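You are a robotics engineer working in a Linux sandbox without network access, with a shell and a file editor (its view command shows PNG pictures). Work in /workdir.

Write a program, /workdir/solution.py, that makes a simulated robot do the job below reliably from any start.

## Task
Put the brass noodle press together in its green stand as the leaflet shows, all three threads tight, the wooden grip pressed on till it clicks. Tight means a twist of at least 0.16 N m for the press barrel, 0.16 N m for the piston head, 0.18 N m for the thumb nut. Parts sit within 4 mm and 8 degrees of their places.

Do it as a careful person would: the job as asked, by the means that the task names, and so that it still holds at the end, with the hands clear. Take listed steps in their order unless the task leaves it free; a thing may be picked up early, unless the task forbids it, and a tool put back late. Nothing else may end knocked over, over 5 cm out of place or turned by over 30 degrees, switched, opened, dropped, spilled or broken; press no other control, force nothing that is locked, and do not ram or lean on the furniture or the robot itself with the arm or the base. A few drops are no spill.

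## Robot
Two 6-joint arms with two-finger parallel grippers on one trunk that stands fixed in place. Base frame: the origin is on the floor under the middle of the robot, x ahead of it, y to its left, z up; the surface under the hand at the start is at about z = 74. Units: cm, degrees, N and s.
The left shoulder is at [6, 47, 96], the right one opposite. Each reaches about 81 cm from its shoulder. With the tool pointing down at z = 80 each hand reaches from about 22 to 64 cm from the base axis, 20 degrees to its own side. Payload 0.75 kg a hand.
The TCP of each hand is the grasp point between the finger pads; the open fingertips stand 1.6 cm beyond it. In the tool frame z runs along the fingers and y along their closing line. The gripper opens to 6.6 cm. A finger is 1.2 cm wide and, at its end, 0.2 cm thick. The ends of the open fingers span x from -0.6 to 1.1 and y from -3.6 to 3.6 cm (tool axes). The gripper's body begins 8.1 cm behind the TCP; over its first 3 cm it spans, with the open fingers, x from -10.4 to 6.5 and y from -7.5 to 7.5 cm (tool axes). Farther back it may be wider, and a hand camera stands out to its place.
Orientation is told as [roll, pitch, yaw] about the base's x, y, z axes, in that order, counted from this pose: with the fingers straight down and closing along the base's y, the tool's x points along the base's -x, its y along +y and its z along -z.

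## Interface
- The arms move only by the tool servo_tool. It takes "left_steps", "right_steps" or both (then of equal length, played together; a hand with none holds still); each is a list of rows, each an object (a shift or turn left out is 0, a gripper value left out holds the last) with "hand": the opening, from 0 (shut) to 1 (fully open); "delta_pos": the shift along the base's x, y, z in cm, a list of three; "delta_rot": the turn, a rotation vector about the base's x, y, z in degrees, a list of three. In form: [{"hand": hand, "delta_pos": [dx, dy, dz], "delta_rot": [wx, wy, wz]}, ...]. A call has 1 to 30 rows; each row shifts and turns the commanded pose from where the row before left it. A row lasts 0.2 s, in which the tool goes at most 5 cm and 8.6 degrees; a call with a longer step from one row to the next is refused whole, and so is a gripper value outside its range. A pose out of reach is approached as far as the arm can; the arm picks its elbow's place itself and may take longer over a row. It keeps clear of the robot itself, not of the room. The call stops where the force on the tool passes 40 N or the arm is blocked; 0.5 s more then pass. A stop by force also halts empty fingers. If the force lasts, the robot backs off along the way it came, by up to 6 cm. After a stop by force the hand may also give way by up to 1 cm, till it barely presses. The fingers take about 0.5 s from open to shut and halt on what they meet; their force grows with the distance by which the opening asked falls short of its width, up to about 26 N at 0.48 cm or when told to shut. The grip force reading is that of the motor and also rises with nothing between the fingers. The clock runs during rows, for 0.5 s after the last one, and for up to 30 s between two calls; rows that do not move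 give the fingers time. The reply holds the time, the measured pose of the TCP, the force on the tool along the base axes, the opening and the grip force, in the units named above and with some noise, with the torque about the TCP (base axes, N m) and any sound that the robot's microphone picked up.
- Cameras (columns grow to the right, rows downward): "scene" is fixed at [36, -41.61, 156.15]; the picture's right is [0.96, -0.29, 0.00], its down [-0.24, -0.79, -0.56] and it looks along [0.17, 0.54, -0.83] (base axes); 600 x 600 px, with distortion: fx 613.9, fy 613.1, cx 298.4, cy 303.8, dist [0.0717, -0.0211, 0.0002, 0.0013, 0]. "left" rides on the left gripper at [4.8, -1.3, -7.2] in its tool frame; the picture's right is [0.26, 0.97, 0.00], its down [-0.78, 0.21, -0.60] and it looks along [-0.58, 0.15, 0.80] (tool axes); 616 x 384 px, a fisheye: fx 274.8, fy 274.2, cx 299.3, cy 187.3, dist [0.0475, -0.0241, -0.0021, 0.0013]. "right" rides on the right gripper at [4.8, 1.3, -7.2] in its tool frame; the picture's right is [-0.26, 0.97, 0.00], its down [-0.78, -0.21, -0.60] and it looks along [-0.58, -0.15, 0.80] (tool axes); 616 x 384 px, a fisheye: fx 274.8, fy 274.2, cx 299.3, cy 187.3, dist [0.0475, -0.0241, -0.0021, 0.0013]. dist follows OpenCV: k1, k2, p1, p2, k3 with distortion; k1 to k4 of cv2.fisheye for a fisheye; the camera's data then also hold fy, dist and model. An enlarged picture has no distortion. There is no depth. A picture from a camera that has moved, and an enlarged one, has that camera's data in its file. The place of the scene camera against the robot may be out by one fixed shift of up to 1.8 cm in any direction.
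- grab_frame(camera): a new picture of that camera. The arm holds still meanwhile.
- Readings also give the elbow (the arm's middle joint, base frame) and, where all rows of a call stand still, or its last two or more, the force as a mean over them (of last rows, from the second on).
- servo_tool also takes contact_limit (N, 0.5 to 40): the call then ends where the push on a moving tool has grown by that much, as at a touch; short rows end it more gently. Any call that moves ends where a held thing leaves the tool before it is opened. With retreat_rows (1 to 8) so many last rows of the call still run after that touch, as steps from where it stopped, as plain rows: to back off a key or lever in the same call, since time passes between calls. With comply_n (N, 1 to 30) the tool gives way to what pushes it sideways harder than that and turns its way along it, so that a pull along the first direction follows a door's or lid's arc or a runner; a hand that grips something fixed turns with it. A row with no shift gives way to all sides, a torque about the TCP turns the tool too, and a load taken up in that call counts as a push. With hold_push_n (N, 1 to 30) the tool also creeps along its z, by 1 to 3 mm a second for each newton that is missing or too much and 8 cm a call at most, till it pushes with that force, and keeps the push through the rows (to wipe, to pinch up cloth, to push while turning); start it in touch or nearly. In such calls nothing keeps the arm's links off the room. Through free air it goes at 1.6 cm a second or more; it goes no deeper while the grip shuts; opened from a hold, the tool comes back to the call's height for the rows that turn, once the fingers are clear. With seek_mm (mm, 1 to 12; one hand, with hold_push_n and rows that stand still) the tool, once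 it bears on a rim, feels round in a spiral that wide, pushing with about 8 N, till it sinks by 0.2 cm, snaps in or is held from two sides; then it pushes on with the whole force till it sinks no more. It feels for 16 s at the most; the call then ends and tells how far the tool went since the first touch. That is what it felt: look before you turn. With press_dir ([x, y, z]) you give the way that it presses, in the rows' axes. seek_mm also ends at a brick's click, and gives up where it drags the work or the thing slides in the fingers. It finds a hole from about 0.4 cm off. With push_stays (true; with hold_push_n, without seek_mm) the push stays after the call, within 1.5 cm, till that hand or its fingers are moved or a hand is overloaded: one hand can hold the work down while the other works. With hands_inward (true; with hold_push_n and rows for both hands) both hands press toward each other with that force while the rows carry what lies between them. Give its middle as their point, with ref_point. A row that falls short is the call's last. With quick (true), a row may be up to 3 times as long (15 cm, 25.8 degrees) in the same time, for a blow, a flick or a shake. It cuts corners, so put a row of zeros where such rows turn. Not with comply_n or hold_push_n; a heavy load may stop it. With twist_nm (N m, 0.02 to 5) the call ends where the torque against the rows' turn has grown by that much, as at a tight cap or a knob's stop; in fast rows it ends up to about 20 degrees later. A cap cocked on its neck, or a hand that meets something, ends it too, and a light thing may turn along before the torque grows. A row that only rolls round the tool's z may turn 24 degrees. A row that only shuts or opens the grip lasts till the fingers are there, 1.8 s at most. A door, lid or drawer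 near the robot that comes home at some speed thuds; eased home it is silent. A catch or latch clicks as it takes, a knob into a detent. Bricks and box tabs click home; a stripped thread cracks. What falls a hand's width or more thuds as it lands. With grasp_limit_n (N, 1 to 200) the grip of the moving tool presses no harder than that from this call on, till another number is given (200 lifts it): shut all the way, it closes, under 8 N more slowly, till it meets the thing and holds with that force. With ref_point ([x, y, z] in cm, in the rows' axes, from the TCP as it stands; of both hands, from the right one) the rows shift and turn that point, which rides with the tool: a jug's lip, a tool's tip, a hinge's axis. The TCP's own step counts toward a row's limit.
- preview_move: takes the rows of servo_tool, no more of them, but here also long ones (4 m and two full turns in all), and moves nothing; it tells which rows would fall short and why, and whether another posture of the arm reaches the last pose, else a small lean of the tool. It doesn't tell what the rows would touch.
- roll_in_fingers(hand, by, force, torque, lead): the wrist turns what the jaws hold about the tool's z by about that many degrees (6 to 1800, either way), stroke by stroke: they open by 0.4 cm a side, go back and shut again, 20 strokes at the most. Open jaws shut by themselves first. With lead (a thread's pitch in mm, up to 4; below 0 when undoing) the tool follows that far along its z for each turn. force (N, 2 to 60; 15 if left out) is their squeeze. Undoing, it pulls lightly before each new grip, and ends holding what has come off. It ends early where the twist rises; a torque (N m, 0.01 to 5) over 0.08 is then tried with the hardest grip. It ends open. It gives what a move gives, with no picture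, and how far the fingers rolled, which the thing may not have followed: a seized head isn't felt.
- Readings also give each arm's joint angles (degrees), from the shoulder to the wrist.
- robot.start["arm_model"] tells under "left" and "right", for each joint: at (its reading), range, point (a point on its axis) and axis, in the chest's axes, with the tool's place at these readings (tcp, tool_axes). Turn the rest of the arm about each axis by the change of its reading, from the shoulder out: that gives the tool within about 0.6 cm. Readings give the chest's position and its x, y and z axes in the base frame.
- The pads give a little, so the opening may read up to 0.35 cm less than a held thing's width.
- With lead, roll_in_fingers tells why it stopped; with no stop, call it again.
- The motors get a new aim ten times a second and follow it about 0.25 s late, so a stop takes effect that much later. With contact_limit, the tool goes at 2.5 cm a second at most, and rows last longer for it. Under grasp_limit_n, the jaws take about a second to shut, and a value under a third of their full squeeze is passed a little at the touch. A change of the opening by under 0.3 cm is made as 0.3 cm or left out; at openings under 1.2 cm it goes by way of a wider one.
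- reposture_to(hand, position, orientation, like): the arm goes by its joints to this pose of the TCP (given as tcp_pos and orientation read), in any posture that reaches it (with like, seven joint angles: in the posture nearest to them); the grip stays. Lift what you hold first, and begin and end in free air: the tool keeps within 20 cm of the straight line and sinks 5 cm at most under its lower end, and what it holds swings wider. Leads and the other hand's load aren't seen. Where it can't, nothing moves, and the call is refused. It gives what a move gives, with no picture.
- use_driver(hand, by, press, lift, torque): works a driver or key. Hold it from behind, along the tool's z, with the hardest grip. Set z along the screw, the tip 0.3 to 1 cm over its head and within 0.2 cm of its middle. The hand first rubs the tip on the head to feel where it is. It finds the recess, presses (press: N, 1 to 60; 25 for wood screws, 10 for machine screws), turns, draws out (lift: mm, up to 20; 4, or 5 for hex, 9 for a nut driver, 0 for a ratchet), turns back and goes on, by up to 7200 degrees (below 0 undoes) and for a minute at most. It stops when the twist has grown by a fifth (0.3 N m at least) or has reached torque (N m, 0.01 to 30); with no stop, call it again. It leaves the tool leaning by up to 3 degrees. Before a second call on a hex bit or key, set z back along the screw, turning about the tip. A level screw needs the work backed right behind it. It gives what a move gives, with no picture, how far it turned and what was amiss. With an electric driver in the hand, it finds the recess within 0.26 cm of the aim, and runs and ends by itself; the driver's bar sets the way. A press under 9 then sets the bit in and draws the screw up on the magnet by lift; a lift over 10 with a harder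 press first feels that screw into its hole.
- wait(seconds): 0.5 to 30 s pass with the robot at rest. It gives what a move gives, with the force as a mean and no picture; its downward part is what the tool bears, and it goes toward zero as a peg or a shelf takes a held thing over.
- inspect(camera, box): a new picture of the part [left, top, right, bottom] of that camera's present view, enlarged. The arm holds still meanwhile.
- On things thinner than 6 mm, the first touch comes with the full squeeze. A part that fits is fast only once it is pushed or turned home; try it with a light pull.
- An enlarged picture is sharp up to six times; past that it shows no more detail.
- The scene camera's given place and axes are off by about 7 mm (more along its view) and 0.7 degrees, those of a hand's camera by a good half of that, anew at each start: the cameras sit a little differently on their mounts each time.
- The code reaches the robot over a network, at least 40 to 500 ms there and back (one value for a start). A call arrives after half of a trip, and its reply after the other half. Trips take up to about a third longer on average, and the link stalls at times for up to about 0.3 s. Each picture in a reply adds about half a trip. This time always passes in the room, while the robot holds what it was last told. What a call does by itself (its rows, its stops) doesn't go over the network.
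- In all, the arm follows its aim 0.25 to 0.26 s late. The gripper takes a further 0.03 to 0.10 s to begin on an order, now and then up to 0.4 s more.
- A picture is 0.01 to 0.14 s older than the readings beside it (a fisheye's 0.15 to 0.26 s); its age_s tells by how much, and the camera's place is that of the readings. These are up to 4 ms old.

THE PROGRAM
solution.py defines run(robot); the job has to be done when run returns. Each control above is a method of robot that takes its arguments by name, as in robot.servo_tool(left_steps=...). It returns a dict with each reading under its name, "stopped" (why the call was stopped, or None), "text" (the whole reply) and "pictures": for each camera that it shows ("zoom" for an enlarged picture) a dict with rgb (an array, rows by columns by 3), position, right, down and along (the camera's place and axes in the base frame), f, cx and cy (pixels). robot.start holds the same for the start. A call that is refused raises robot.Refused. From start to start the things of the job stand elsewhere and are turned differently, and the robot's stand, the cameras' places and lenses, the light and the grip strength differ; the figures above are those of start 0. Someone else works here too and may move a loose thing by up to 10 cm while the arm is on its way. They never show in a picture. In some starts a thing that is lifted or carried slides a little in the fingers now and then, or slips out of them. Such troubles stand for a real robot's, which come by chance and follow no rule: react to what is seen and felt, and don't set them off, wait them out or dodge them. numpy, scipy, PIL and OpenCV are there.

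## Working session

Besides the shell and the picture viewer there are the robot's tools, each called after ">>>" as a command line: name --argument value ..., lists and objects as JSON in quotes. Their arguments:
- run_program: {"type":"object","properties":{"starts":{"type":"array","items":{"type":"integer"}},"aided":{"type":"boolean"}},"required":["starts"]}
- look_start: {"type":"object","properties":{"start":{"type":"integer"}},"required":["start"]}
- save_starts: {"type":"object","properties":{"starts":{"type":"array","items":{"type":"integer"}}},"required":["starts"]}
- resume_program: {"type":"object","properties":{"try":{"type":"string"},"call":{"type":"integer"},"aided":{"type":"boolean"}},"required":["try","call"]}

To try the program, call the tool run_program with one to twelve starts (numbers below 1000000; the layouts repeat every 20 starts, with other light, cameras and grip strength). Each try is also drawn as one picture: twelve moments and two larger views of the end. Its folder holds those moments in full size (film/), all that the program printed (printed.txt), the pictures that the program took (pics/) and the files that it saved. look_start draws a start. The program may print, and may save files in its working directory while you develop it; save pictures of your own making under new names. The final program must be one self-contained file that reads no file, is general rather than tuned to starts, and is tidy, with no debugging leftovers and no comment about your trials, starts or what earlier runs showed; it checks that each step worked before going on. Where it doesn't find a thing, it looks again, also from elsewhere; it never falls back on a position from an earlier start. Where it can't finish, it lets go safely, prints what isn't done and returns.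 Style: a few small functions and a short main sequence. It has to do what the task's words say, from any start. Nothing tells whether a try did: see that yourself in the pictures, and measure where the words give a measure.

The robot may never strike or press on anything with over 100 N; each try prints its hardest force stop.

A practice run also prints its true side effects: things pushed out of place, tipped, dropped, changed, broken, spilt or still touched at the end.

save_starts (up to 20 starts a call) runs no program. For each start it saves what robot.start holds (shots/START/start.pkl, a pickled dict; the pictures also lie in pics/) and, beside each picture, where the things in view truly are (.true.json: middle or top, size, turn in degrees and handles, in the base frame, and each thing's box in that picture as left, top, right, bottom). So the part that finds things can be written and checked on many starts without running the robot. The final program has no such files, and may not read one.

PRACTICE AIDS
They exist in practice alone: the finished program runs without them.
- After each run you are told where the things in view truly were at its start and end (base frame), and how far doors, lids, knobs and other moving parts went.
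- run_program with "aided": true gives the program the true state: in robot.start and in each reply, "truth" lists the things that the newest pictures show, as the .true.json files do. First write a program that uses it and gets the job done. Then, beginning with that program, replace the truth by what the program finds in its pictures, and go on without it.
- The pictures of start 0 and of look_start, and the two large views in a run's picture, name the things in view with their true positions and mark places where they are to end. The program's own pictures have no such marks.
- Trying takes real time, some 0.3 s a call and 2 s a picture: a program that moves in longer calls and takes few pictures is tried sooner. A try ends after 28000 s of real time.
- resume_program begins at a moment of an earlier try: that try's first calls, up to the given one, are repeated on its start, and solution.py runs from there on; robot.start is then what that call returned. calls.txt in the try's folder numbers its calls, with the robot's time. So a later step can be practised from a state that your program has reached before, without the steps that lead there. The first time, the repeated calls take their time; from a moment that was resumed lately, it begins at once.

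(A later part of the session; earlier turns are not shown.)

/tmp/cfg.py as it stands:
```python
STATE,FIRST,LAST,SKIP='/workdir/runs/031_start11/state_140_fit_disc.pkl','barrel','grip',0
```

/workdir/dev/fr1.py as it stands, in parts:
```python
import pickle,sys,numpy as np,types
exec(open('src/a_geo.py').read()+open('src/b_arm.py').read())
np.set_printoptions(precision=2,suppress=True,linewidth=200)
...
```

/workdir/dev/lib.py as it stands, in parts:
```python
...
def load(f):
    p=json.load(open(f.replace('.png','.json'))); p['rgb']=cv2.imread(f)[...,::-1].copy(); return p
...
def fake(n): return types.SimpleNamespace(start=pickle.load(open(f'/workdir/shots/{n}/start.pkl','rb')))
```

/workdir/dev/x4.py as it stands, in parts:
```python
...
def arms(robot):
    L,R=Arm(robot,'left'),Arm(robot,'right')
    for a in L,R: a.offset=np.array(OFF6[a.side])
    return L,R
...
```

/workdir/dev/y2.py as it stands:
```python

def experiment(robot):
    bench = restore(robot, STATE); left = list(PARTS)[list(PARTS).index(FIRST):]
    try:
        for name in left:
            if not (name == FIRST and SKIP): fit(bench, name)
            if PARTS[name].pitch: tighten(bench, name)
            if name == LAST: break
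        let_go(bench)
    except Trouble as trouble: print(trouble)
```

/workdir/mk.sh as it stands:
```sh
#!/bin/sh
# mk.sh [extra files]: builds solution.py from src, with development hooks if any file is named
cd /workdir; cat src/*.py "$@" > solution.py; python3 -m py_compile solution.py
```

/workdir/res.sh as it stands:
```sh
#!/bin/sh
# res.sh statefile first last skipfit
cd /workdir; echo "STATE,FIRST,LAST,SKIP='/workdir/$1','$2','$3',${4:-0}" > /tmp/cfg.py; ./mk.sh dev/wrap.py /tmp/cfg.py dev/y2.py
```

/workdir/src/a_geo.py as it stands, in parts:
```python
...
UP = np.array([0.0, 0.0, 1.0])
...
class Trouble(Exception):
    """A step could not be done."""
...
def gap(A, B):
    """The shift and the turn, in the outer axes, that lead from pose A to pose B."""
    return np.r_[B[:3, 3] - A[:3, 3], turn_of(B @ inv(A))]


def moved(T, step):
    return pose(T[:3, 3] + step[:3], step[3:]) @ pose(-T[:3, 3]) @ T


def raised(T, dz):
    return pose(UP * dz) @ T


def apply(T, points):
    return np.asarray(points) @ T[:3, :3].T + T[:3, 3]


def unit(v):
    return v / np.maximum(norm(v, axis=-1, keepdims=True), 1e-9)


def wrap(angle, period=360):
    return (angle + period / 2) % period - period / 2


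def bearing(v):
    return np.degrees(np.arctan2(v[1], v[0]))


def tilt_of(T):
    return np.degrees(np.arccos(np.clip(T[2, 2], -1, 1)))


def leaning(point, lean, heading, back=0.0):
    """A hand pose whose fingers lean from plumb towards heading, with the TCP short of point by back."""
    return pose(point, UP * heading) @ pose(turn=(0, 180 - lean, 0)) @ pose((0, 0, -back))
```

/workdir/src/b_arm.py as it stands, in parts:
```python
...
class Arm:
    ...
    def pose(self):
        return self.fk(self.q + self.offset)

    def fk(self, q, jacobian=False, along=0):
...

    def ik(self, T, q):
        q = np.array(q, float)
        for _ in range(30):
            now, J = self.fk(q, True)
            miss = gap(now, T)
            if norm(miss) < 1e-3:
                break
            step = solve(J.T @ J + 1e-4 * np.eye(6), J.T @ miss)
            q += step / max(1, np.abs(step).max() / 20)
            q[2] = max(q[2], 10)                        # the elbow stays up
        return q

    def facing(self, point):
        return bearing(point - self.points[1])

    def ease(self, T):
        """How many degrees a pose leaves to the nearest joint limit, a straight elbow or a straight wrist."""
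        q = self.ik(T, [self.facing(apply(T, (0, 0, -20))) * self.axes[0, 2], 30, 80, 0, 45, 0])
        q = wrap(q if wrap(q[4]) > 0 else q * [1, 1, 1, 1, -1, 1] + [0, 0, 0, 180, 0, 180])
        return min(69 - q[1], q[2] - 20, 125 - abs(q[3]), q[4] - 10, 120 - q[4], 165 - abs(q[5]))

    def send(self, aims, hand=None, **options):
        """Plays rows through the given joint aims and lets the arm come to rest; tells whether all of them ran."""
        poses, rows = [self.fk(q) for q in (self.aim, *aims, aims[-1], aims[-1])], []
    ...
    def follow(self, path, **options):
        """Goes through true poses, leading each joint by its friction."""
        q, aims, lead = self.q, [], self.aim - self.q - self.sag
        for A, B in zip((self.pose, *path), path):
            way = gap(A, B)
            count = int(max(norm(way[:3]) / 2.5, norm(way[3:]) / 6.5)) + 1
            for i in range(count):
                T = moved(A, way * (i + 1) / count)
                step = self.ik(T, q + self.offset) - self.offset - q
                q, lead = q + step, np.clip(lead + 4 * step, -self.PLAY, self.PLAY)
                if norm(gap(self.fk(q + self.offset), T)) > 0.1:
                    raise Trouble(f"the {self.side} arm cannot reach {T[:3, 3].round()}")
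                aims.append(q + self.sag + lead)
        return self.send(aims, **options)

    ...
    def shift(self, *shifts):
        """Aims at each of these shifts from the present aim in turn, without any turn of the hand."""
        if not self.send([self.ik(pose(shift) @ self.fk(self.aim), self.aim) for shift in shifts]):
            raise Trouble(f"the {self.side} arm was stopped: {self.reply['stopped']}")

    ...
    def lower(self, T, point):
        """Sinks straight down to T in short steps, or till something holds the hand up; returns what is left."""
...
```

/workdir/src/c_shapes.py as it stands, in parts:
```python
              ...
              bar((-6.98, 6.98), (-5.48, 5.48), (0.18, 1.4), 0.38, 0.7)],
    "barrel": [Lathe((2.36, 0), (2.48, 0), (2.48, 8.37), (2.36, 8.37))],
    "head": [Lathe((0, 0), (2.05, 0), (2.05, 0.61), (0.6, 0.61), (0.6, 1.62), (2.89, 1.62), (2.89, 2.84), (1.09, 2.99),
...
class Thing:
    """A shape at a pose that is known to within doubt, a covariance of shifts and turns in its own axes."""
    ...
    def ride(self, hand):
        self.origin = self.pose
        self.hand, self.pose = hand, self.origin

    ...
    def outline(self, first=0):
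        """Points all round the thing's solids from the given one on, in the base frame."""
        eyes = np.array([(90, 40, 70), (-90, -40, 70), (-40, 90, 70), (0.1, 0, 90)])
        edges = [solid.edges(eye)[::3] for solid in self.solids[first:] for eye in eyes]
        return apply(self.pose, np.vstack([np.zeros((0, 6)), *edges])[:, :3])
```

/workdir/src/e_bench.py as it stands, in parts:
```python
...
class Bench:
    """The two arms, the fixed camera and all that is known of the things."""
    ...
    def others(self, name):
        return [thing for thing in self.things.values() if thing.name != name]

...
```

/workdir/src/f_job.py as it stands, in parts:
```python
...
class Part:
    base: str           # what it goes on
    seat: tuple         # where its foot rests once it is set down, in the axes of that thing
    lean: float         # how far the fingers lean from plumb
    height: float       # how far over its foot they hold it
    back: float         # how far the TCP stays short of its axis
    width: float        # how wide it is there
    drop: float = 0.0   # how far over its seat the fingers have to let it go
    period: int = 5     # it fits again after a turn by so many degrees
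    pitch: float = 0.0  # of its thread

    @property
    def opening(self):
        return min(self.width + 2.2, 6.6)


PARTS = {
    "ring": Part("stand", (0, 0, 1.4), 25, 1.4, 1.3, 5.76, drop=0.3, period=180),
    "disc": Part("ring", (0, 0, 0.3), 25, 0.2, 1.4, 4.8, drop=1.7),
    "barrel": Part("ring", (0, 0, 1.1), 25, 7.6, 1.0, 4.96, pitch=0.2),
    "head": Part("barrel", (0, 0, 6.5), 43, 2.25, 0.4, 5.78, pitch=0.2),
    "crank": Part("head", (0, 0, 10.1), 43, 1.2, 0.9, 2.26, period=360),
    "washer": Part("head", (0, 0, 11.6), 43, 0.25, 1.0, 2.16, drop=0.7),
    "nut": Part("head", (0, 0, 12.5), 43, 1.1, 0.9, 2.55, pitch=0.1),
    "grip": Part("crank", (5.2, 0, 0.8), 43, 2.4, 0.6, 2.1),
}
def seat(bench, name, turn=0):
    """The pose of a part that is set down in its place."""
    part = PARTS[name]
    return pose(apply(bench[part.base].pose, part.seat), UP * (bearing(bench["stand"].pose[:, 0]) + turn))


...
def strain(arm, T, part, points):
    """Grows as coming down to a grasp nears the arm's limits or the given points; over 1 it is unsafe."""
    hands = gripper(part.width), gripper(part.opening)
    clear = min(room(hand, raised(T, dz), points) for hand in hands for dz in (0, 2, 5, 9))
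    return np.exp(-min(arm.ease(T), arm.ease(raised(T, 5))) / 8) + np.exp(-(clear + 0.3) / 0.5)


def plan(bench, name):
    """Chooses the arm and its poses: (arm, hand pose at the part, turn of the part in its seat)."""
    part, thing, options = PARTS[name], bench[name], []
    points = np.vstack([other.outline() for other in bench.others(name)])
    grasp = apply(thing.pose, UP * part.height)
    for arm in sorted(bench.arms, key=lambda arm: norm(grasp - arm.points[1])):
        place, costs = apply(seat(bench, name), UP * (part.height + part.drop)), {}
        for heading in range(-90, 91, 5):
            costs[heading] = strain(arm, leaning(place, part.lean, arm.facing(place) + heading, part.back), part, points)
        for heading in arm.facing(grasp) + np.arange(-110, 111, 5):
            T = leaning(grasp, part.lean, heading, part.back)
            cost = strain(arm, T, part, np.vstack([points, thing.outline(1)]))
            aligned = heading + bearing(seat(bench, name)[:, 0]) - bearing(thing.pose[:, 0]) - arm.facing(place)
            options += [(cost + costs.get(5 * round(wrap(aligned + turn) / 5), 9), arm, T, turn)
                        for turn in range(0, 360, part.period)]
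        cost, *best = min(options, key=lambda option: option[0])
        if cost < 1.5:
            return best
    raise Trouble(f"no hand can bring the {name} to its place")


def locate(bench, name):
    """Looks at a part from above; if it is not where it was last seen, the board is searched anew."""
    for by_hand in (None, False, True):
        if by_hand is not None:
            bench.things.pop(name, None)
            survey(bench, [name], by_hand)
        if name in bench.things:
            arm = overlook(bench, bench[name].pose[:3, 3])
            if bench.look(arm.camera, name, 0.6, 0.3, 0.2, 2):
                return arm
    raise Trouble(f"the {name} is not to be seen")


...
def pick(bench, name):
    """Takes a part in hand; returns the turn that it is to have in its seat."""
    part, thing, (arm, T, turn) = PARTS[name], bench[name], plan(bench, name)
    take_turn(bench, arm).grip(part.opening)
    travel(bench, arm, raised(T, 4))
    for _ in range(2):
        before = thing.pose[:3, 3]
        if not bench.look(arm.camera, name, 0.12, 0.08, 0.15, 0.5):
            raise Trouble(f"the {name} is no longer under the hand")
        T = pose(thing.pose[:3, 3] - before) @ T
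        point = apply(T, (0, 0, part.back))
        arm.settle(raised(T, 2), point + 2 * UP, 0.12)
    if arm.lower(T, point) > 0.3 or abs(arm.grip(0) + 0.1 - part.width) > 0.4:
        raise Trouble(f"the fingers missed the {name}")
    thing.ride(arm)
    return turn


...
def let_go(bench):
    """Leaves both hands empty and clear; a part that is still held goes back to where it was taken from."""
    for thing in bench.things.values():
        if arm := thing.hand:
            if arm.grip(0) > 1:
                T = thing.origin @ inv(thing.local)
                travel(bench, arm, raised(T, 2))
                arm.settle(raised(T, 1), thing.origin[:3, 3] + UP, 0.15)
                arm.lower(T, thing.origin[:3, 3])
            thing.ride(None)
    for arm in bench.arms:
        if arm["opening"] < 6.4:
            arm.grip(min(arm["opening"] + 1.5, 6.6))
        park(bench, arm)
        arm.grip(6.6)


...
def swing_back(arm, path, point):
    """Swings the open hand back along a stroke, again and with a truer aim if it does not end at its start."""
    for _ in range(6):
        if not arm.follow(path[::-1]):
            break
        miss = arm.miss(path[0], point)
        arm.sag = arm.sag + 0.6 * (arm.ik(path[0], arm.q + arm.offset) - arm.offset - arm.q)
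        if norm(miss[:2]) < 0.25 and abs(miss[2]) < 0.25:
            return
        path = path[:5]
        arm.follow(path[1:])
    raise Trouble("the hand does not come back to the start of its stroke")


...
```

```bash
cd /workdir; cat >> dev/lib.py <<'E'
def restore(path):
    state=pickle.load(open(path,'rb')); bench=Bench(fake(int(path.split('_start')[1].split('/')[0])))
    bench.spots, bench.scene.mount = state['spots'], state['scene']
    for a in bench.arms: a.offset, a.sag, a.aim, a.q, a.camera.given, a.camera.mount, a.reply = state['arms'][a.side]
    for n, (T, doubt, hand, origin) in state['things'].items():
        t = bench.things[n] = Thing(n, T, 1, 1, 1); t.doubt = doubt; t.origin = origin; t.hand = next((a for a in bench.arms if a.side == hand), None)
    return bench
E
cat > /tmp/t.py <<'E'
exec(open('/workdir/dev/lib.py').read())
b=restore(sorted(glob.glob('runs/033_start11/state_13*survey*'))[-1]); arm=b.arms[0]; part=PARTS['barrel']
g=apply(b['barrel'].pose,UP*7.6); print(g,arm.facing(g),arm.points,arm.axes,arm.rest)
pts=np.vstack([o.outline() for o in b.others('barrel')])
for h in range(-110,111,10):
    T=leaning(g,25,arm.facing(g)+h,1); q=arm.ik(T,[arm.facing(apply(T,(0,0,-20)))*arm.axes[0,2],30,80,0,45,0])
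    print(h,q,round(norm(gap(arm.fk(q),T)),2),round(arm.ease(T),1),round(arm.ease(raised(T,5)),1),round(strain(arm,T,part,pts),2))
E
python3 /tmp/t.py; grep -v 'grip left' runs/033_start13/notes.txt | cut -c1-170 | grep -v swing | sed -n '16,200p'
```

```text
[68.11 16.54 82.25] -26.109341345438388 [[  6.    46.98  91.18]
 [  6.    46.98  95.98]
 [ 12.11  39.67 125.04]
 [ 24.92  24.33 125.54]
 [ 31.33  16.65 125.79]
 [ 31.18  16.82 115.32]] [[ 0.    0.   -1.  ]
 [ 0.77  0.64  0.  ]
 [ 0.77  0.64  0.  ]
 [-0.64  0.77 -0.03]
 [ 0.77  0.64 -0.  ]
 [ 0.01 -0.02  1.  ]] [50.13  6.92 81.65  0.04 92.67 49.92]
-110 [  19.26   75.3    10.     20.49  104.11 -110.52] 12.58 -10.0 -10.0 3.49
-100 [  18.93   75.22   10.     21.71  100.78 -102.52] 11.1 -10.0 -10.0 3.49
-90 [ 18.75  75.12  10.    22.54  97.09 -94.13] 9.6 -10.0 -10.0 3.49
-80 [ 18.75  75.01  10.    22.9   93.21 -85.55] 8.05 -10.0 8.1 3.49
-70 [ 18.93  64.93  30.    22.83  79.43 -79.97] 7.19 4.1 8.3 0.6
-60 [ 19.36  64.85  30.    22.08  75.39 -70.21] 5.7 4.2 8.5 0.59
-50 [ 20.02  64.75  30.    20.51  71.5  -59.98] 4.31 4.2 8.7 0.59
-40 [ 20.9   64.67  30.    18.06  67.94 -49.21] 3.1 4.3 -10.0 3.49
-30 [ 22.    74.48  10.    13.85  74.84 -35.22] 1.33 -10.0 -10.0 3.49
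-20 [ 23.26  75.3   10.     9.73  73.48 -23.72] 2.39 -10.0 -10.0 3.49
-10 [ 24.66  72.96  12.87   5.12  69.7  -12.24] 0.11 -7.1 -10.0 3.49
0 [26.12 71.64 15.5  -0.   67.89 -0.05] 0.0 -4.5 -10.0 3.49
10 [27.57 72.95 12.89 -5.12 69.69 12.14] 0.11 -7.1 -10.0 3.49
20 [ 28.96  66.37  26.29 -10.32  64.36  25.3 ] 1.06 2.6 -10.0 3.49
30 [ 30.23  74.48  10.   -13.85  74.85  35.12] 1.34 -10.0 -10.0 3.49
40 [ 31.32  64.67  30.   -18.05  67.94  49.11] 3.11 4.3 -10.0 3.49
50 [ 32.21  64.75  30.   -20.51  71.5   59.88] 4.32 4.2 8.7 0.59
60 [ 32.87  64.84  30.   -22.07  75.39  70.11] 5.71 4.2 8.5 0.59
70 [ 33.29  64.93  30.   -22.83  79.43  79.87] 7.2 4.1 8.3 0.6
80 [ 33.47  75.04  10.   -22.91  93.31  85.51] 8.1 -10.0 8.1 3.49
90 [ 33.47  75.12  10.   -22.53  97.09  94.02] 9.61 -10.0 7.9 3.49
100 [ 33.28  75.22  10.   -21.7  100.78 102.41] 11.12 -10.0 -10.0 3.49
110 [ 32.95  75.3   10.   -20.48 104.11 110.41] 12.59 -10.0 -10.0 3.49
   left off [ 1.88  0.71 -0.83 -2.69 -4.34  2.01] mount [ 0.65 -0.09 -0.23 -0.2  -0.28 -0.05]
   right off [-0.92  0.04  0.24 -0.66 -0.34 -2.91] mount [ 0.27  0.02 -0.13 -0.18  0.04 -0.07]
   stand [ 1.04 -0.91 -0.22  0.    0.   -1.23]
survey ['', ''] call 33 t=None
   found ring (array([47.61, 20.19, 74.42]), 102)
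   found disc (array([47.22, 31.06, 75.49]), 1)
   found barrel (array([60.6 , 24.68, 74.42]), 1)
   found head (array([ 62.61, -12.74,  75.25]), 1)
   found crank (array([ 47.64, -13.34,  75.04]), -76)
   found washer (array([ 48.18, -23.99,  75.01]), 1)
   found nut (array([ 56.15, -23.84,  74.68]), 1)
   found grip (array([ 64.24, -23.56,  74.63]), 1)
fit ['', 'ring'] call 42 t=None
locate ['', 'ring'] call 42 t=None
  look 44 left ring  True m=0.31 moved [ 0.39 -0.21  0.42  0.14  0.33 -2.1 ] sd [0.01 0.01 0.02] ERR [-0.08 -0.02 -0.06 -0.05  0.39  0.  ]
pick ['', 'ring'] call 44 t=None
plan ['', 'ring'] call 44 t=None
   plan left heading -68 turn 180
  look 47 left ring  True m=0.43 moved [-0.02 -0.03 -0.01  0.02 -0.2  -0.01] sd [0.01 0.   0.01] ERR [-0.1  -0.05 -0.07 -0.06  0.19  0.  ]
    settle left calls 48-50 miss [-0.01  0.02  0.06] rot [ 0.1  -0.37  0.3 ]
  look 51 left ring  True m=0.45 moved [ 0.   -0.01  0.01 -0.08 -0.06  0.01] sd [0.01 0.   0.01] ERR [-0.1  -0.06 -0.06 -0.05  0.14  0.  ]
    settle left calls 52-51 miss [0.07 0.01 0.04] rot [ 0.03 -0.3   0.33]
    lower left calls 52-55 miss [ 0.2  -0.19  0.21] F [-5.5  1.7  3.2]
place ['', 'ring', 180] call 56 t=125.6
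set_down ['', 'ring', 180] call 57 t=130.1
  look 58 left ring held True m=0.56 moved [-0.11 -0.06 -0.02 -0.01  0.97  0.16] sd [0.01 0.01 0.01] ERR [-0.01  0.    0.02 -0.6   1.68  2.  ]
  look 59 left stand  True m=0.46 moved [-0.03 -0.01 -0.07 -0.01  0.23 -0.02] sd [0.01 0.01 0.01] ERR [ 0. -0.  0.  0.  0.  0.]
    settle left calls 60-63 miss [-0.01  0.   -0.  ] rot [0.37 0.21 0.09]
  look 64 left ring held True m=0.58 moved [-0.06 -0.02  0.   -0.02 -0.21  0.04] sd [0.01 0.   0.01] ERR [ 0.03 -0.01  0.01 -0.05  0.76  1.  ]
  look 65 left stand  True m=0.50 moved [-0.01 -0.01 -0.03  0.08  0.11 -0.  ] sd [0.01 0.01 0.01] ERR [-0.  0.  0.  0.  0.  0.]
    settle left calls 66-65 miss [ 0.04 -0.   -0.02] rot [0.38 0.41 0.04]
    lower left calls 66-73 miss [-0.08  0.   -0.12] F [ 1.6 -2.6  3. ]
  look 74 left ring held True m=0.60 moved [-0.09  0.01  0.    0.08 -0.1   0.09] sd [0.01 0.01 0.01] ERR [-0.02  0.02  0.13  0.2   0.95  1.  ]
   seated True
  look 77 left ring  True m=0.62 moved [ 0.05 -0.01  0.03 -0.04  0.06  0.24] sd [0.01 0.   0.01] ERR [ 0.04 -0.01  0.03  0.24  0.3   0.  ]
fit ['', 'disc'] call 77 t=None
locate ['', 'disc'] call 77 t=None
  look 79 left disc  True m=0.50 moved [ 0.78 -0.06  0.33 -0.06  0.02 -0.  ] sd [0.02 0.01 0.04] ERR [-0.08  0.05 -0.02  0.    0.35  0.  ]
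pick ['', 'disc'] call 79 t=None
plan ['', 'disc'] call 79 t=None
   plan left heading -86 turn 125
  look 82 left disc  True m=0.50 moved [-0.03 -0.01 -0.03 -0.2   0.02 -0.  ] sd [0.01 0.01 0.02] ERR [-0.11  0.04 -0.05  0.    0.4   0.  ]
    settle left calls 83-84 miss [-0.07  0.02  0.  ] rot [ 0.03  0.15 -0.24]
  look 85 left disc  True m=0.48 moved [ 0.04 -0.02 -0.01 -0.09 -0.01  0.  ] sd [0.01 0.01 0.02] ERR [-0.08  0.02 -0.06  0.    0.47  0.  ]
    settle left calls 86-85 miss [ 0.04  0.   -0.03] rot [ 0.03  0.22 -0.19]
    lower left calls 86-90 miss [ 0.12 -0.12  0.19] F [-1.8  0.7  4.1]
place ['', 'disc', 125] call 91 t=182.6
set_down ['', 'disc', 125] call 92 t=188.0
  look 93 left disc held True m=0.65 moved [-0.21 -0.08  0.02 -0.86  0.99 -0.  ] sd [0.01 0.02 0.02] ERR [-0.03  0.01  0.08  0.    2.29  2.  ]
  look 94 left ring  True m=0.58 moved [-0.02  0.06  0.02  0.13  0.18  0.08] sd [0.01 0.01 0.01] ERR [0.03 0.05 0.06 0.32 0.1  0.  ]
    settle left calls 95-97 miss [-0.07 -0.05 -0.02] rot [0.29 0.11 0.02]
  look 98 left disc held True m=0.66 moved [-0.08 -0.    0.01  0.08 -0.05 -0.03] sd [0.01 0.02 0.01] ERR [ 0.    0.1  -0.01  0.    0.58  0.  ]
  look 99 left ring  True m=0.58 moved [-0.01  0.   -0.04  0.18  0.15  0.09] sd [0.01 0.01 0.01] ERR [0.02 0.05 0.02 0.4  0.22 0.  ]
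    settle left calls 100-99 miss [ 0.   -0.05 -0.06] rot [0.21 0.15 0.05]
    lower left calls 100-105 miss [-0.18 -0.05 -0.18] F [-0.5  1.2  2.8]
  look 106 left disc held True m=0.75 moved [-0.06 -0.02  0.03 -0.01 -0.02  0.01] sd [0.01 0.02 0.02] ERR [ 0.02 -0.02  0.02  0.    0.99  1.  ]
   seated True
  look 109 left disc  True m=0.42 moved [-0.15 -0.11  0.    0.01  0.07 -0.  ] sd [0.02 0.04 0.03] ERR [0.07 0.04 0.02 0.   0.28 0.  ]
fit ['', 'barrel'] call 109 t=None
locate ['', 'barrel'] call 109 t=None
  look 111 left barrel  True m=0.45 moved [ 0.43 -0.58  0.38  0.49  0.43 -0.01] sd [0.01 0.01 0.02] ERR [-0.02  0.15  0.04  0.    0.27  0.  ]
pick ['', 'barrel'] call 111 t=None
plan ['', 'barrel'] call 111 t=None
   plan left heading -23 turn 70
  look 114 left barrel  True m=0.41 moved [-0.03  0.08  0.04  0.06  0.18 -0.  ] sd [0.01 0.01 0.01] ERR [-0.03  0.22  0.08  0.    0.43  0.  ]
    settle left calls 115-117 miss [-0.01 -0.04 -0.02] rot [-0.1   0.02  0.64]
  look 118 left barrel  True m=0.45 moved [ 0.01 -0.02  0.01  0.02 -0.04 -0.  ] sd [0.01 0.01 0.01] ERR [-0.02  0.2   0.09  0.    0.39  0.  ]
    settle left calls 119-118 miss [ 0.06 -0.07 -0.04] rot [-0.17  0.04  0.64]
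    lower left calls 119-123 miss [-0.05 -0.11  0.06] F [ 1.6 -0.2  3.8]
place ['', 'barrel', 70] call 124 t=233.8
set_down ['', 'barrel', 70] call 125 t=238.7
  look 126 left barrel held True m=0.52 moved [ 0.11 -0.11 -0.04 -0.44 -0.64  0.02] sd [0.01 0.01 0.01] ERR [0.06 0.06 0.2  0.   0.56 1.  ]
  look 127 left ring  True m=0.59 moved [-0.08  0.06  0.06 -0.04 -0.08 -0.12] sd [0.01 0.01 0.02] ERR [0.04 0.11 0.07 0.28 0.17 0.  ]
    settle left calls 128-131 miss [ 0.05 -0.05 -0.04] rot [-0.34 -0.6   0.02]
  look 132 left barrel held True m=0.52 moved [-0.04 -0.01 -0.23  0.14  0.04 -0.04] sd [0.01 0.01 0.01] ERR [0.06 0.01 0.21 0.   0.51 0.  ]
  look 133 left ring  True m=0.68 moved [-0.01 -0.03  0.01 -0.16 -0.17 -0.02] sd [0.01 0.01 0.02] ERR [0.04 0.08 0.08 0.26 0.2  0.  ]
    settle left calls 134-138 miss [0.03 0.02 0.02] rot [-0.42 -0.69  0.01]
    lower left calls 139-146 miss [-0.14  0.08 -0.08] F [-2.6  1.4  0.3]
  look 147 left barrel held True m=0.49 moved [-0.06  0.   -0.02  0.24  0.24 -0.01] sd [0.01 0.01 0.01] ERR [0.04 0.09 0.14 0.   0.44 0.  ]
   seated True
  look 150 left barrel  True m=0.43 moved [ 0.07 -0.05  0.08  0.35  0.56 -0.  ] sd [0.01 0.01 0.01] ERR [0.02 0.11 0.16 0.   0.36 0.  ]
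tighten ['', 'barrel'] call 150 t=None
plan_strokes ['', 'barrel'] call 150 t=None
   strokes left 30 [ 11.44 -98.56]
  look 153 left barrel  True m=0.50 moved [ 0.03  0.02  0.08 -0.66  0.25  0.01] sd [0.01 0.01 0.01] ERR [0.06 0.18 0.24 0.   0.59 0.  ]
    lower left calls 160-163 miss [ 0.13  0.12 -0.03] F [-1.2  1.5  2.3]
   >> 205 servo_tool stopped in row 14 (left hand): the torque grew by the amount asked; the commanded pose is now the measured one
   >> 211 servo_tool stopped in row 2 (left hand): the torque grew by the amount asked; the commanded pose is now the measured one
  look 214 left barrel  True m=0.51 moved [ 0.02  0.09 -0.05 -0.04  0.08  0.  ] sd [0.01 0.01 0.01] ERR [0.09 0.07 0.19 0.   0.68 0.  ]
fit ['', 'head'] call 214 t=None
locate ['', 'head'] call 214 t=None
  look 217 right head  True m=0.65 moved [-0.5  -0.27 -0.35  0.36 -0.07 -0.  ] sd [0.01 0.01 0.02] ERR [0.03 0.03 0.19 0.   0.33 0.  ]
pick ['', 'head'] call 217 t=None
plan ['', 'head'] call 217 t=None
   plan right heading 5 turn 120
    grip right calls 218-218 6.6 -> 6.59
  look 220 right head  True m=0.54 moved [-0.02  0.04 -0.03  0.07  0.14  0.  ] sd [0.01 0.01 0.01] ERR [0.03 0.06 0.16 0.   0.19 0.  ]
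    settle right calls 221-223 miss [0.11 0.04 0.05] rot [ 0.46 -0.2  -0.29]
  look 224 right head  True m=0.55 moved [-0.02  0.02  0.03  0.    0.06  0.  ] sd [0.01 0.01 0.  ] ERR [0.01 0.08 0.19 0.   0.13 0.  ]
    settle right calls 225-225 miss [-0.03  0.01  0.07] rot [ 0.54 -0.19 -0.41]
    lower right calls 226-231 miss [-0.17 -0.   -0.  ] F [-5.6 -5.   5. ]
    grip right calls 232-232 0 -> 5.66
place ['', 'head', 120] call 232 t=521.1
set_down ['', 'head', 120] call 233 t=525.4
  look 234 right head held True m=0.53 moved [ 0.05  0.04  0.    0.42 -0.05  0.05] sd [0.01 0.01 0.  ] ERR [-0.02  0.01  0.24  0.    1.13  1.  ]
  look 235 right barrel  True m=0.48 moved [-0.18 -0.1   0.05 -0.14  0.31  0.  ] sd [0.02 0.02 0.01] ERR [-0.06 -0.03  0.24  0.    1.01  0.  ]
    settle right calls 236-239 miss [-0.05 -0.04 -0.08] rot [ 0.58 -0.39 -0.49]
  look 240 right head held True m=0.54 moved [-0.02 -0.01 -0.01  0.04 -0.01  0.04] sd [0.01 0.01 0.  ] ERR [-0.11 -0.01  0.22  0.    0.61  1.  ]
  look 241 right barrel  True m=0.52 moved [-0.03 -0.01 -0.02 -0.06  0.17 -0.  ] sd [0.02 0.02 0.01] ERR [-0.08 -0.04  0.22  0.    1.19  0.  ]
    settle right calls 242-241 miss [-0.04 -0.02 -0.07] rot [ 0.55 -0.39 -0.53]
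    lower right calls 242-247 miss [-0.06  0.01  0.04] F [1.5 1.2 1.7]
  look 248 right head held True m=0.52 moved [ 0.02 -0.01 -0.01  0.2  -0.27  0.08] sd [0.02 0.01 0.  ] ERR [-0.08  0.1   0.17  0.    0.3   0.  ]
   seated True
    grip right calls 249-249 6.6 -> 6.59
  look 251 right head  True m=0.60 moved [ 0.12 -0.04 -0.03  0.1  -0.08  0.  ] sd [0.02 0.01 0.01] ERR [-0.07  0.05  0.19  0.    0.43  0.  ]
tighten ['', 'head'] call 251 t=None
plan_strokes ['', 'head'] call 251 t=None
   strokes right 46 [92.3  2.3]
    grip right calls 252-252 6.6 -> 6.59
tighten TROUBLE the right arm cannot reach [ 52.   3. 100.] call 252
```

```bash
cd /workdir; python3 - <<'E'
p='src/b_arm.py'; s=open(p).read()
old=s[s.index("    def ik(self"):s.index("    def facing(self")]
new='''    def ik(self, T, q):
        """The joint angles near q for pose T; if it is out of reach, they come with a straight elbow."""
        q = np.array(q, float)
        for _ in range(25):
            now, J = self.fk(q, True)
            miss = gap(now, T)
            if norm(miss) < 1e-3:
                return q
            step = solve(J.T @ J + 1e-4 * np.eye(6), J.T @ miss)
            q += step / max(1, np.abs(step).max() / 20)
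            q[2] = max(q[2], 10)
        return q * (1, 1, 0, 1, 1, 1)

    def reach(self, T, q):
        """The joint readings near q for a true pose, which is drawn in towards the shoulder if it lies too far out."""
        inward = unit(self.points[1] - T[:3, 3]) * (1, 1, 0)
        for pull in np.arange(0, 15, 0.5):
            found = self.ik(pose(inward * pull) @ T, q + self.offset) - self.offset
            if found[1] < 70 and found[2] > 17:
                return found
        raise Trouble(f"the {self.side} arm cannot reach {T[:3, 3].round()}")

'''
s=s.replace(old,new)
s=s.replace('''                T = moved(A, way * (i + 1) / count)
                step = self.ik(T, q + self.offset) - self.offset - q
                q, lead = q + step, np.clip(lead + 4 * step, -self.PLAY, self.PLAY)
                if norm(gap(self.fk(q + self.offset), T)) > 0.1:
                    raise Trouble(f"the {self.side} arm cannot reach {T[:3, 3].round()}")
''','''                step = self.reach(moved(A, way * (i + 1) / count), q) - q
                q, lead = q + step, np.clip(lead + 4 * step, -self.PLAY, self.PLAY)
''')
s=s.replace('''        if not self.send([self.ik(pose(shift) @ self.fk(self.aim), self.aim) for shift in shifts]):
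''','''        if not self.send([self.ik(pose(shift) @ self.fk(self.aim), self.aim) for shift in shifts]):
''')
open(p,'w').write(s)
p='src/f_job.py'; s=open(p).read()
old=s[s.index("def plan(bench"):s.index("def locate(")]
new='''def grasps(bench, name, arm, lean):
    """The ways for an arm to take a part and bring it to its seat: (cost, arm, hand pose, turn in the seat)."""
    part, thing, goal = PARTS[name], bench[name], seat(bench, name)
    points, own = np.vstack([other.outline() for other in bench.others(name)]), thing.outline(1)
    grasp, place = apply(thing.pose, UP * part.height), apply(goal, UP * (part.height + part.drop))
    costs = {swing: strain(arm, leaning(place, lean, arm.facing(place) + swing, part.back), part, points)
             for swing in range(-90, 91, 5)}
    for heading in arm.facing(grasp) + np.arange(-110, 111, 5):
        T = leaning(grasp, lean, heading, part.back)
        cost = strain(arm, T, part, np.vstack([points, own]))
        swing = heading + bearing(goal[:, 0]) - bearing(thing.pose[:, 0]) - arm.facing(place)
        for turn in range(0, 360, part.period):
            yield cost + costs.get(5 * round(wrap(swing + turn) / 5), 9), arm, T, turn


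def plan(bench, name):
    """The easiest grasp, by the nearer arm and with the part's usual lean unless that comes hard."""
    arms, options = sorted(bench.arms, key=lambda arm: norm(bench[name].pose[:3, 3] - arm.points[1])), []
    for arm, lean in product(arms, PARTS[name].leans):
        options += grasps(bench, name, arm, lean)
        cost, *best = min(options, key=lambda option: option[0])
        if cost < 0.7:
            break
    if cost > 2:
        raise Trouble(f"no hand can bring the {name} to its place")
    return best


'''
s=s.replace(old,new)
s=s.replace("    lean: float         # how far the fingers lean from plumb","    leans: tuple        # how far the fingers may lean from plumb")
s=s.replace("1.4), 25,","1.4), (25, 35, 43),").replace("0.3), 25,","0.3), (25, 35, 43),").replace("1.1), 25,","1.1), (25, 35, 45),").replace("6.5), 43,","6.5), (43, 52),")
s=s.replace("10.1), 43,","10.1), (43, 35),").replace("11.6), 43,","11.6), (43, 35),").replace("12.5), 43,","12.5), (43, 35),").replace("0.8), 43,","0.8), (43, 52),")
s=s.replace('''                arm.lower(T, thing.origin[:3, 3])
            thing.ride(None)
''','''                arm.lower(T, thing.origin[:3, 3])
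            thing.hand, thing.pose = None, thing.origin
''')
s=s.replace("if arm.lower(T, point) > 0.3 or","if arm.lower(T, point) > 1 or")
open(p,'w').write(s)
p='src/c_shapes.py'; s=open(p).read()
s=s.replace("(2.48, 8.37), (2.36, 8.37)","(2.48, 8.47), (2.36, 8.47)")
open(p,'w').write(s)
E
cat > dev/t8.py <<'E'
exec(open('/workdir/dev/lib.py').read())
b=restore(sorted(glob.glob('runs/033_start11/state_13*survey*'))[-1])
for n in list(PARTS)[2:]:
    t=time.time()
    if n=='washer': b.things['block']=Thing('block',raised(pose(b[n].pose[:3,3]),-0.8),1,1,1)
    for arm in b.arms:
        for lean in PARTS[n].leans: print('   ',arm.side,lean,round(min(o[0] for o in grasps(b,n,arm,lean)),2))
    t=time.time(); arm,T,turn=plan(b,n); print(n,arm.side,round(180-tilt_of(T)),round(bearing(T[:,2])),turn,round(time.time()-t,1))
    b[n].pose=raised(seat(b,n,turn),-0.6*bool(PARTS[n].pitch))
E
python3 dev/t8.py
```

```text
    left 25 12.24
    left 35 0.24
    left 45 0.18
    right 25 21.18
    right 35 12.3
    right 45 12.27
barrel left 35 -26 55 3.0
    left 43 12.47
    left 52 12.48
    right 43 0.53
    right 52 0.55
head right 43 10 115 1.7
    left 43 3.09
    left 35 12.96
    right 43 1.23
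    right 35 2.15
crank right 43 88 0 7.6
    left 43 12.97
    left 35 12.92
    right 43 0.92
    right 35 1.52
washer right 43 -8 130 6.0
    left 43 12.38
    left 35 12.38
    right 43 0.29
    right 35 2.69
nut right 43 -21 170 1.3
    left 43 12.4
    left 52 12.4
    right 43 0.3
    right 52 0.31
grip right 43 -10 165 1.3
```

```bash
cd /workdir; python3 - <<'E'
p='src/b_arm.py'; s=open(p).read()
s=s.replace('''        if not self.send([self.ik(pose(shift) @ self.fk(self.aim), self.aim) for shift in shifts]):
''','''        aims = [self.ik(pose(shift) @ self.fk(self.aim), self.aim) for shift in shifts]
        if not all(q[2] for q in aims):
            raise Trouble(f"the {self.side} arm is at the end of its reach")
        if not self.send(aims):
''')
open(p,'w').write(s)
p='src/f_job.py'; s=open(p).read()
s=s.replace("(arm.ik(path[0], arm.q + arm.offset) - arm.offset - arm.q)","(arm.reach(path[0], arm.q) - arm.q)")
open(p,'w').write(s)
E
ls runs/033_start13/state*; ./res.sh runs/033_start13/state_251_fit_head.pkl head grip 1
```

```text
runs/033_start13/state_109_fit_disc.pkl
runs/033_start13/state_150_fit_barrel.pkl
runs/033_start13/state_214_tight_barrel.pkl
runs/033_start13/state_251_fit_head.pkl
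runs/033_start13/state_42_survey_.pkl
runs/033_start13/state_77_fit_ring.pkl
```

>>> resume_program --try "033_start13" --call 251 --aided true

```text
start 13: the program ran to its end; ended at 650 s after 38 calls; force stops 0; side effects: none; picture: runs/034_start13/film.png
truly, at the start (base frame, cm): lugged ring middle [48.1, 20.0, 75.6], turned -80.0 degrees; noodle disc middle [48.1, 31.0, 76.0], turned -90.0 degrees; press crank middle [47.1, -13.2, 76.7], turned -78.0 degrees; steel washer middle [47.1, -24.0, 75.8], turned -90.0 degrees; press barrel middle [61.1, 24.0, 79.1], turned -105.0 degrees; piston head middle [62.1, -13.0, 81.3], turned -90.0 degrees; thumb nut middle [55.1, -24.0, 75.8], turned -90.0 degrees; crank grip middle [63.1, -24.0, 77.1], turned -90.0 degrees; press stand middle [51.1, 4.0, 75.9], turned -90.0 degrees; press board middle [57.1, 4.0, 74.9], turned -90.0 degrees
truly, at the end (base frame, cm): lugged ring middle [53.9, 7.0, 80.0], turned -42.0 degrees; noodle disc middle [53.6, 6.9, 80.2], turned -58.0 degrees; press crank middle [47.1, -13.2, 76.7], turned -78.0 degrees; steel washer middle [47.1, -24.0, 75.8], turned -90.0 degrees; press barrel middle [57.4, 8.6, 79.0], turned 99.0 degrees; piston head middle [65.0, 12.1, 76.9], turned -110.0 degrees; thumb nut middle [55.1, -24.0, 75.8], turned -90.0 degrees; crank grip middle [63.1, -24.0, 77.1], turned -90.0 degrees; press stand middle [51.1, 4.0, 75.9], turned -90.0 degrees; press board middle [57.1, 4.0, 74.9], turned -90.0 degrees; noodle press leaflet middle [84.6, 5.4, 87.3], turned -90.0 degrees; yellow napkin middle [52.6, 56.5, 75.6], its own corners [[56.6, 60.0, 74.1], [61.0, 49.7, 75.0], [53.2, 43.6, 74.1], [39.3, 67.3, 74.1]], 34% lying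 open
the fingers missed the head
calls 39 real 136
```

```bash
cd /workdir; cat runs/034_start13/notes.txt
```

```text
tighten ['', 'head'] call 0 t=549.5
plan_strokes ['', 'head'] call 0 t=549.5
   strokes right 46 [92.3  2.3]
    grip right calls 1-1 6.6 -> 6.59
   >> 2 servo_tool right hand out of reach, approached as far as the arm can: row 14 (row 14: the arm is stretched; short by 0.4 cm and 3.0 degrees)
  look 3 right head  True m=0.65 moved [-0.07  0.04  0.02  0.09  0.14  0.  ] sd [0.02 0.02 0.02] ERR [-0.13  0.07  0.2   0.    0.32  0.  ]
    swing 4 True to 3 [5.47 2.76 1.43] T [0.07 0.03 0.11] F [ -8.3 -15.7   0.5]
    swing 5 True to 84 [-0.26  1.14  1.87] T [ 0.07  0.   -0.15] F [-18.1 -11.4   2.8]
    swing 6 True to 66 [-1.82  1.08  0.75] T [-0.06  0.13  0.21] F [16.4 13.7 -3.9]
    swing 7 True to 89 [-0.45  0.7   1.15] T [-0.06 -0.02 -0.13] F [-15.4  -9.1   0.5]
    swing 8 True to 69 [-1.79  0.34  0.22] T [-0.14  0.09  0.22] F [16.9 13.2 -3.8]
    swing 9 True to 91 [-0.46  0.5   0.46] T [-0.07 -0.07 -0.17] F [-17.9 -11.    0.6]
    swing 10 True to 70 [-1.26 -0.26  0.17] T [-0.06  0.14  0.18] F [16.4 14.  -4.8]
    swing 11 True to 91 [-0.49  0.47  0.08] T [-0.03 -0.03 -0.15] F [-18.8 -13.4   2. ]
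    swing 12 True to 71 [-0.95 -0.66  0.19] T [-0.02  0.16  0.17] F [16.4 15.8 -3.2]
    swing 13 True to 91 [-0.5   0.55  0.02] T [-0.07 -0.08 -0.16] F [-18.9 -13.8   1.4]
    swing 14 True to 71 [-1.03 -0.75  0.  ] T [-0.03  0.09  0.13] F [16.8 14.3 -3.8]
    swing 15 True to 92 [-0.03  0.07 -0.08] T [-0.08 -0.07 -0.13] F [-19.7 -13.5   1.5]
    lower right calls 16-19 miss [-0.09  0.05  0.08] F [6.3 5.7 2.2]
    grip right calls 20-20 0 -> 5.66
    swing 21 True to 0 [ 0.62 -0.3  -0.25] T [0.29 0.1  0.26] F [ 0.  -2.3  5.3]
    grip right calls 22-22 6.6 -> 6.59
    swing 23 True to 92 [0.15 0.4  0.1 ] T [ 0.   -0.03 -0.18] F [-17.7 -12.1   2.8]
    swing 24 True to 71 [-0.94 -0.71  0.15] T [-0.01  0.1   0.16] F [17.  14.4 -5.1]
    swing 25 True to 92 [0.14 0.14 0.03] T [-0.14  0.03 -0.09] F [-12.9  -8.6   3.3]
    grip right calls 26-26 0 -> 5.69
    swing 27 True to -1 [ 0.35 -0.2  -0.16] T [ 0.41 -0.12  0.24] F [ -7.9 -17.    3.5]
    grip right calls 28-28 6.6 -> 6.59
    swing 29 True to 92 [0.13 0.18 0.17] T [-0.06 -0.06 -0.11] F [-12.9 -10.3   2.6]
    grip right calls 30-30 0 -> 5.73
    swing 31 True to -2 [ 0.27  0.05 -0.26] T [-0.39  0.1   0.02] F [4.6 6.1 4.4]
    grip right calls 32-32 6.6 -> 6.59
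    swing 33 True to 92 [-0.25  0.37  0.02] T [-0.1  -0.03 -0.12] F [-18.8 -13.7   2.5]
    swing 34 True to 72 [-1.15 -1.26  0.02] T [0.   0.08 0.12] F [17.9 14.8 -5.1]
    swing 35 True to 92 [ 0.38 -0.15  0.01] T [-0.07 -0.03 -0.18] F [-18.7 -13.9   1.7]
    swing 36 True to 72 [-1.33 -1.17  0.08] T [-0.09  0.1   0.17] F [17.5 14.6 -5.5]
    swing 37 True to 93 [0.18 0.09 0.05] T [-0.05 -0.04 -0.12] F [-18.9 -12.9   1.8]
    grip right calls 38-38 0 -> 0.0
tighten TROUBLE the fingers missed the head call 38
```

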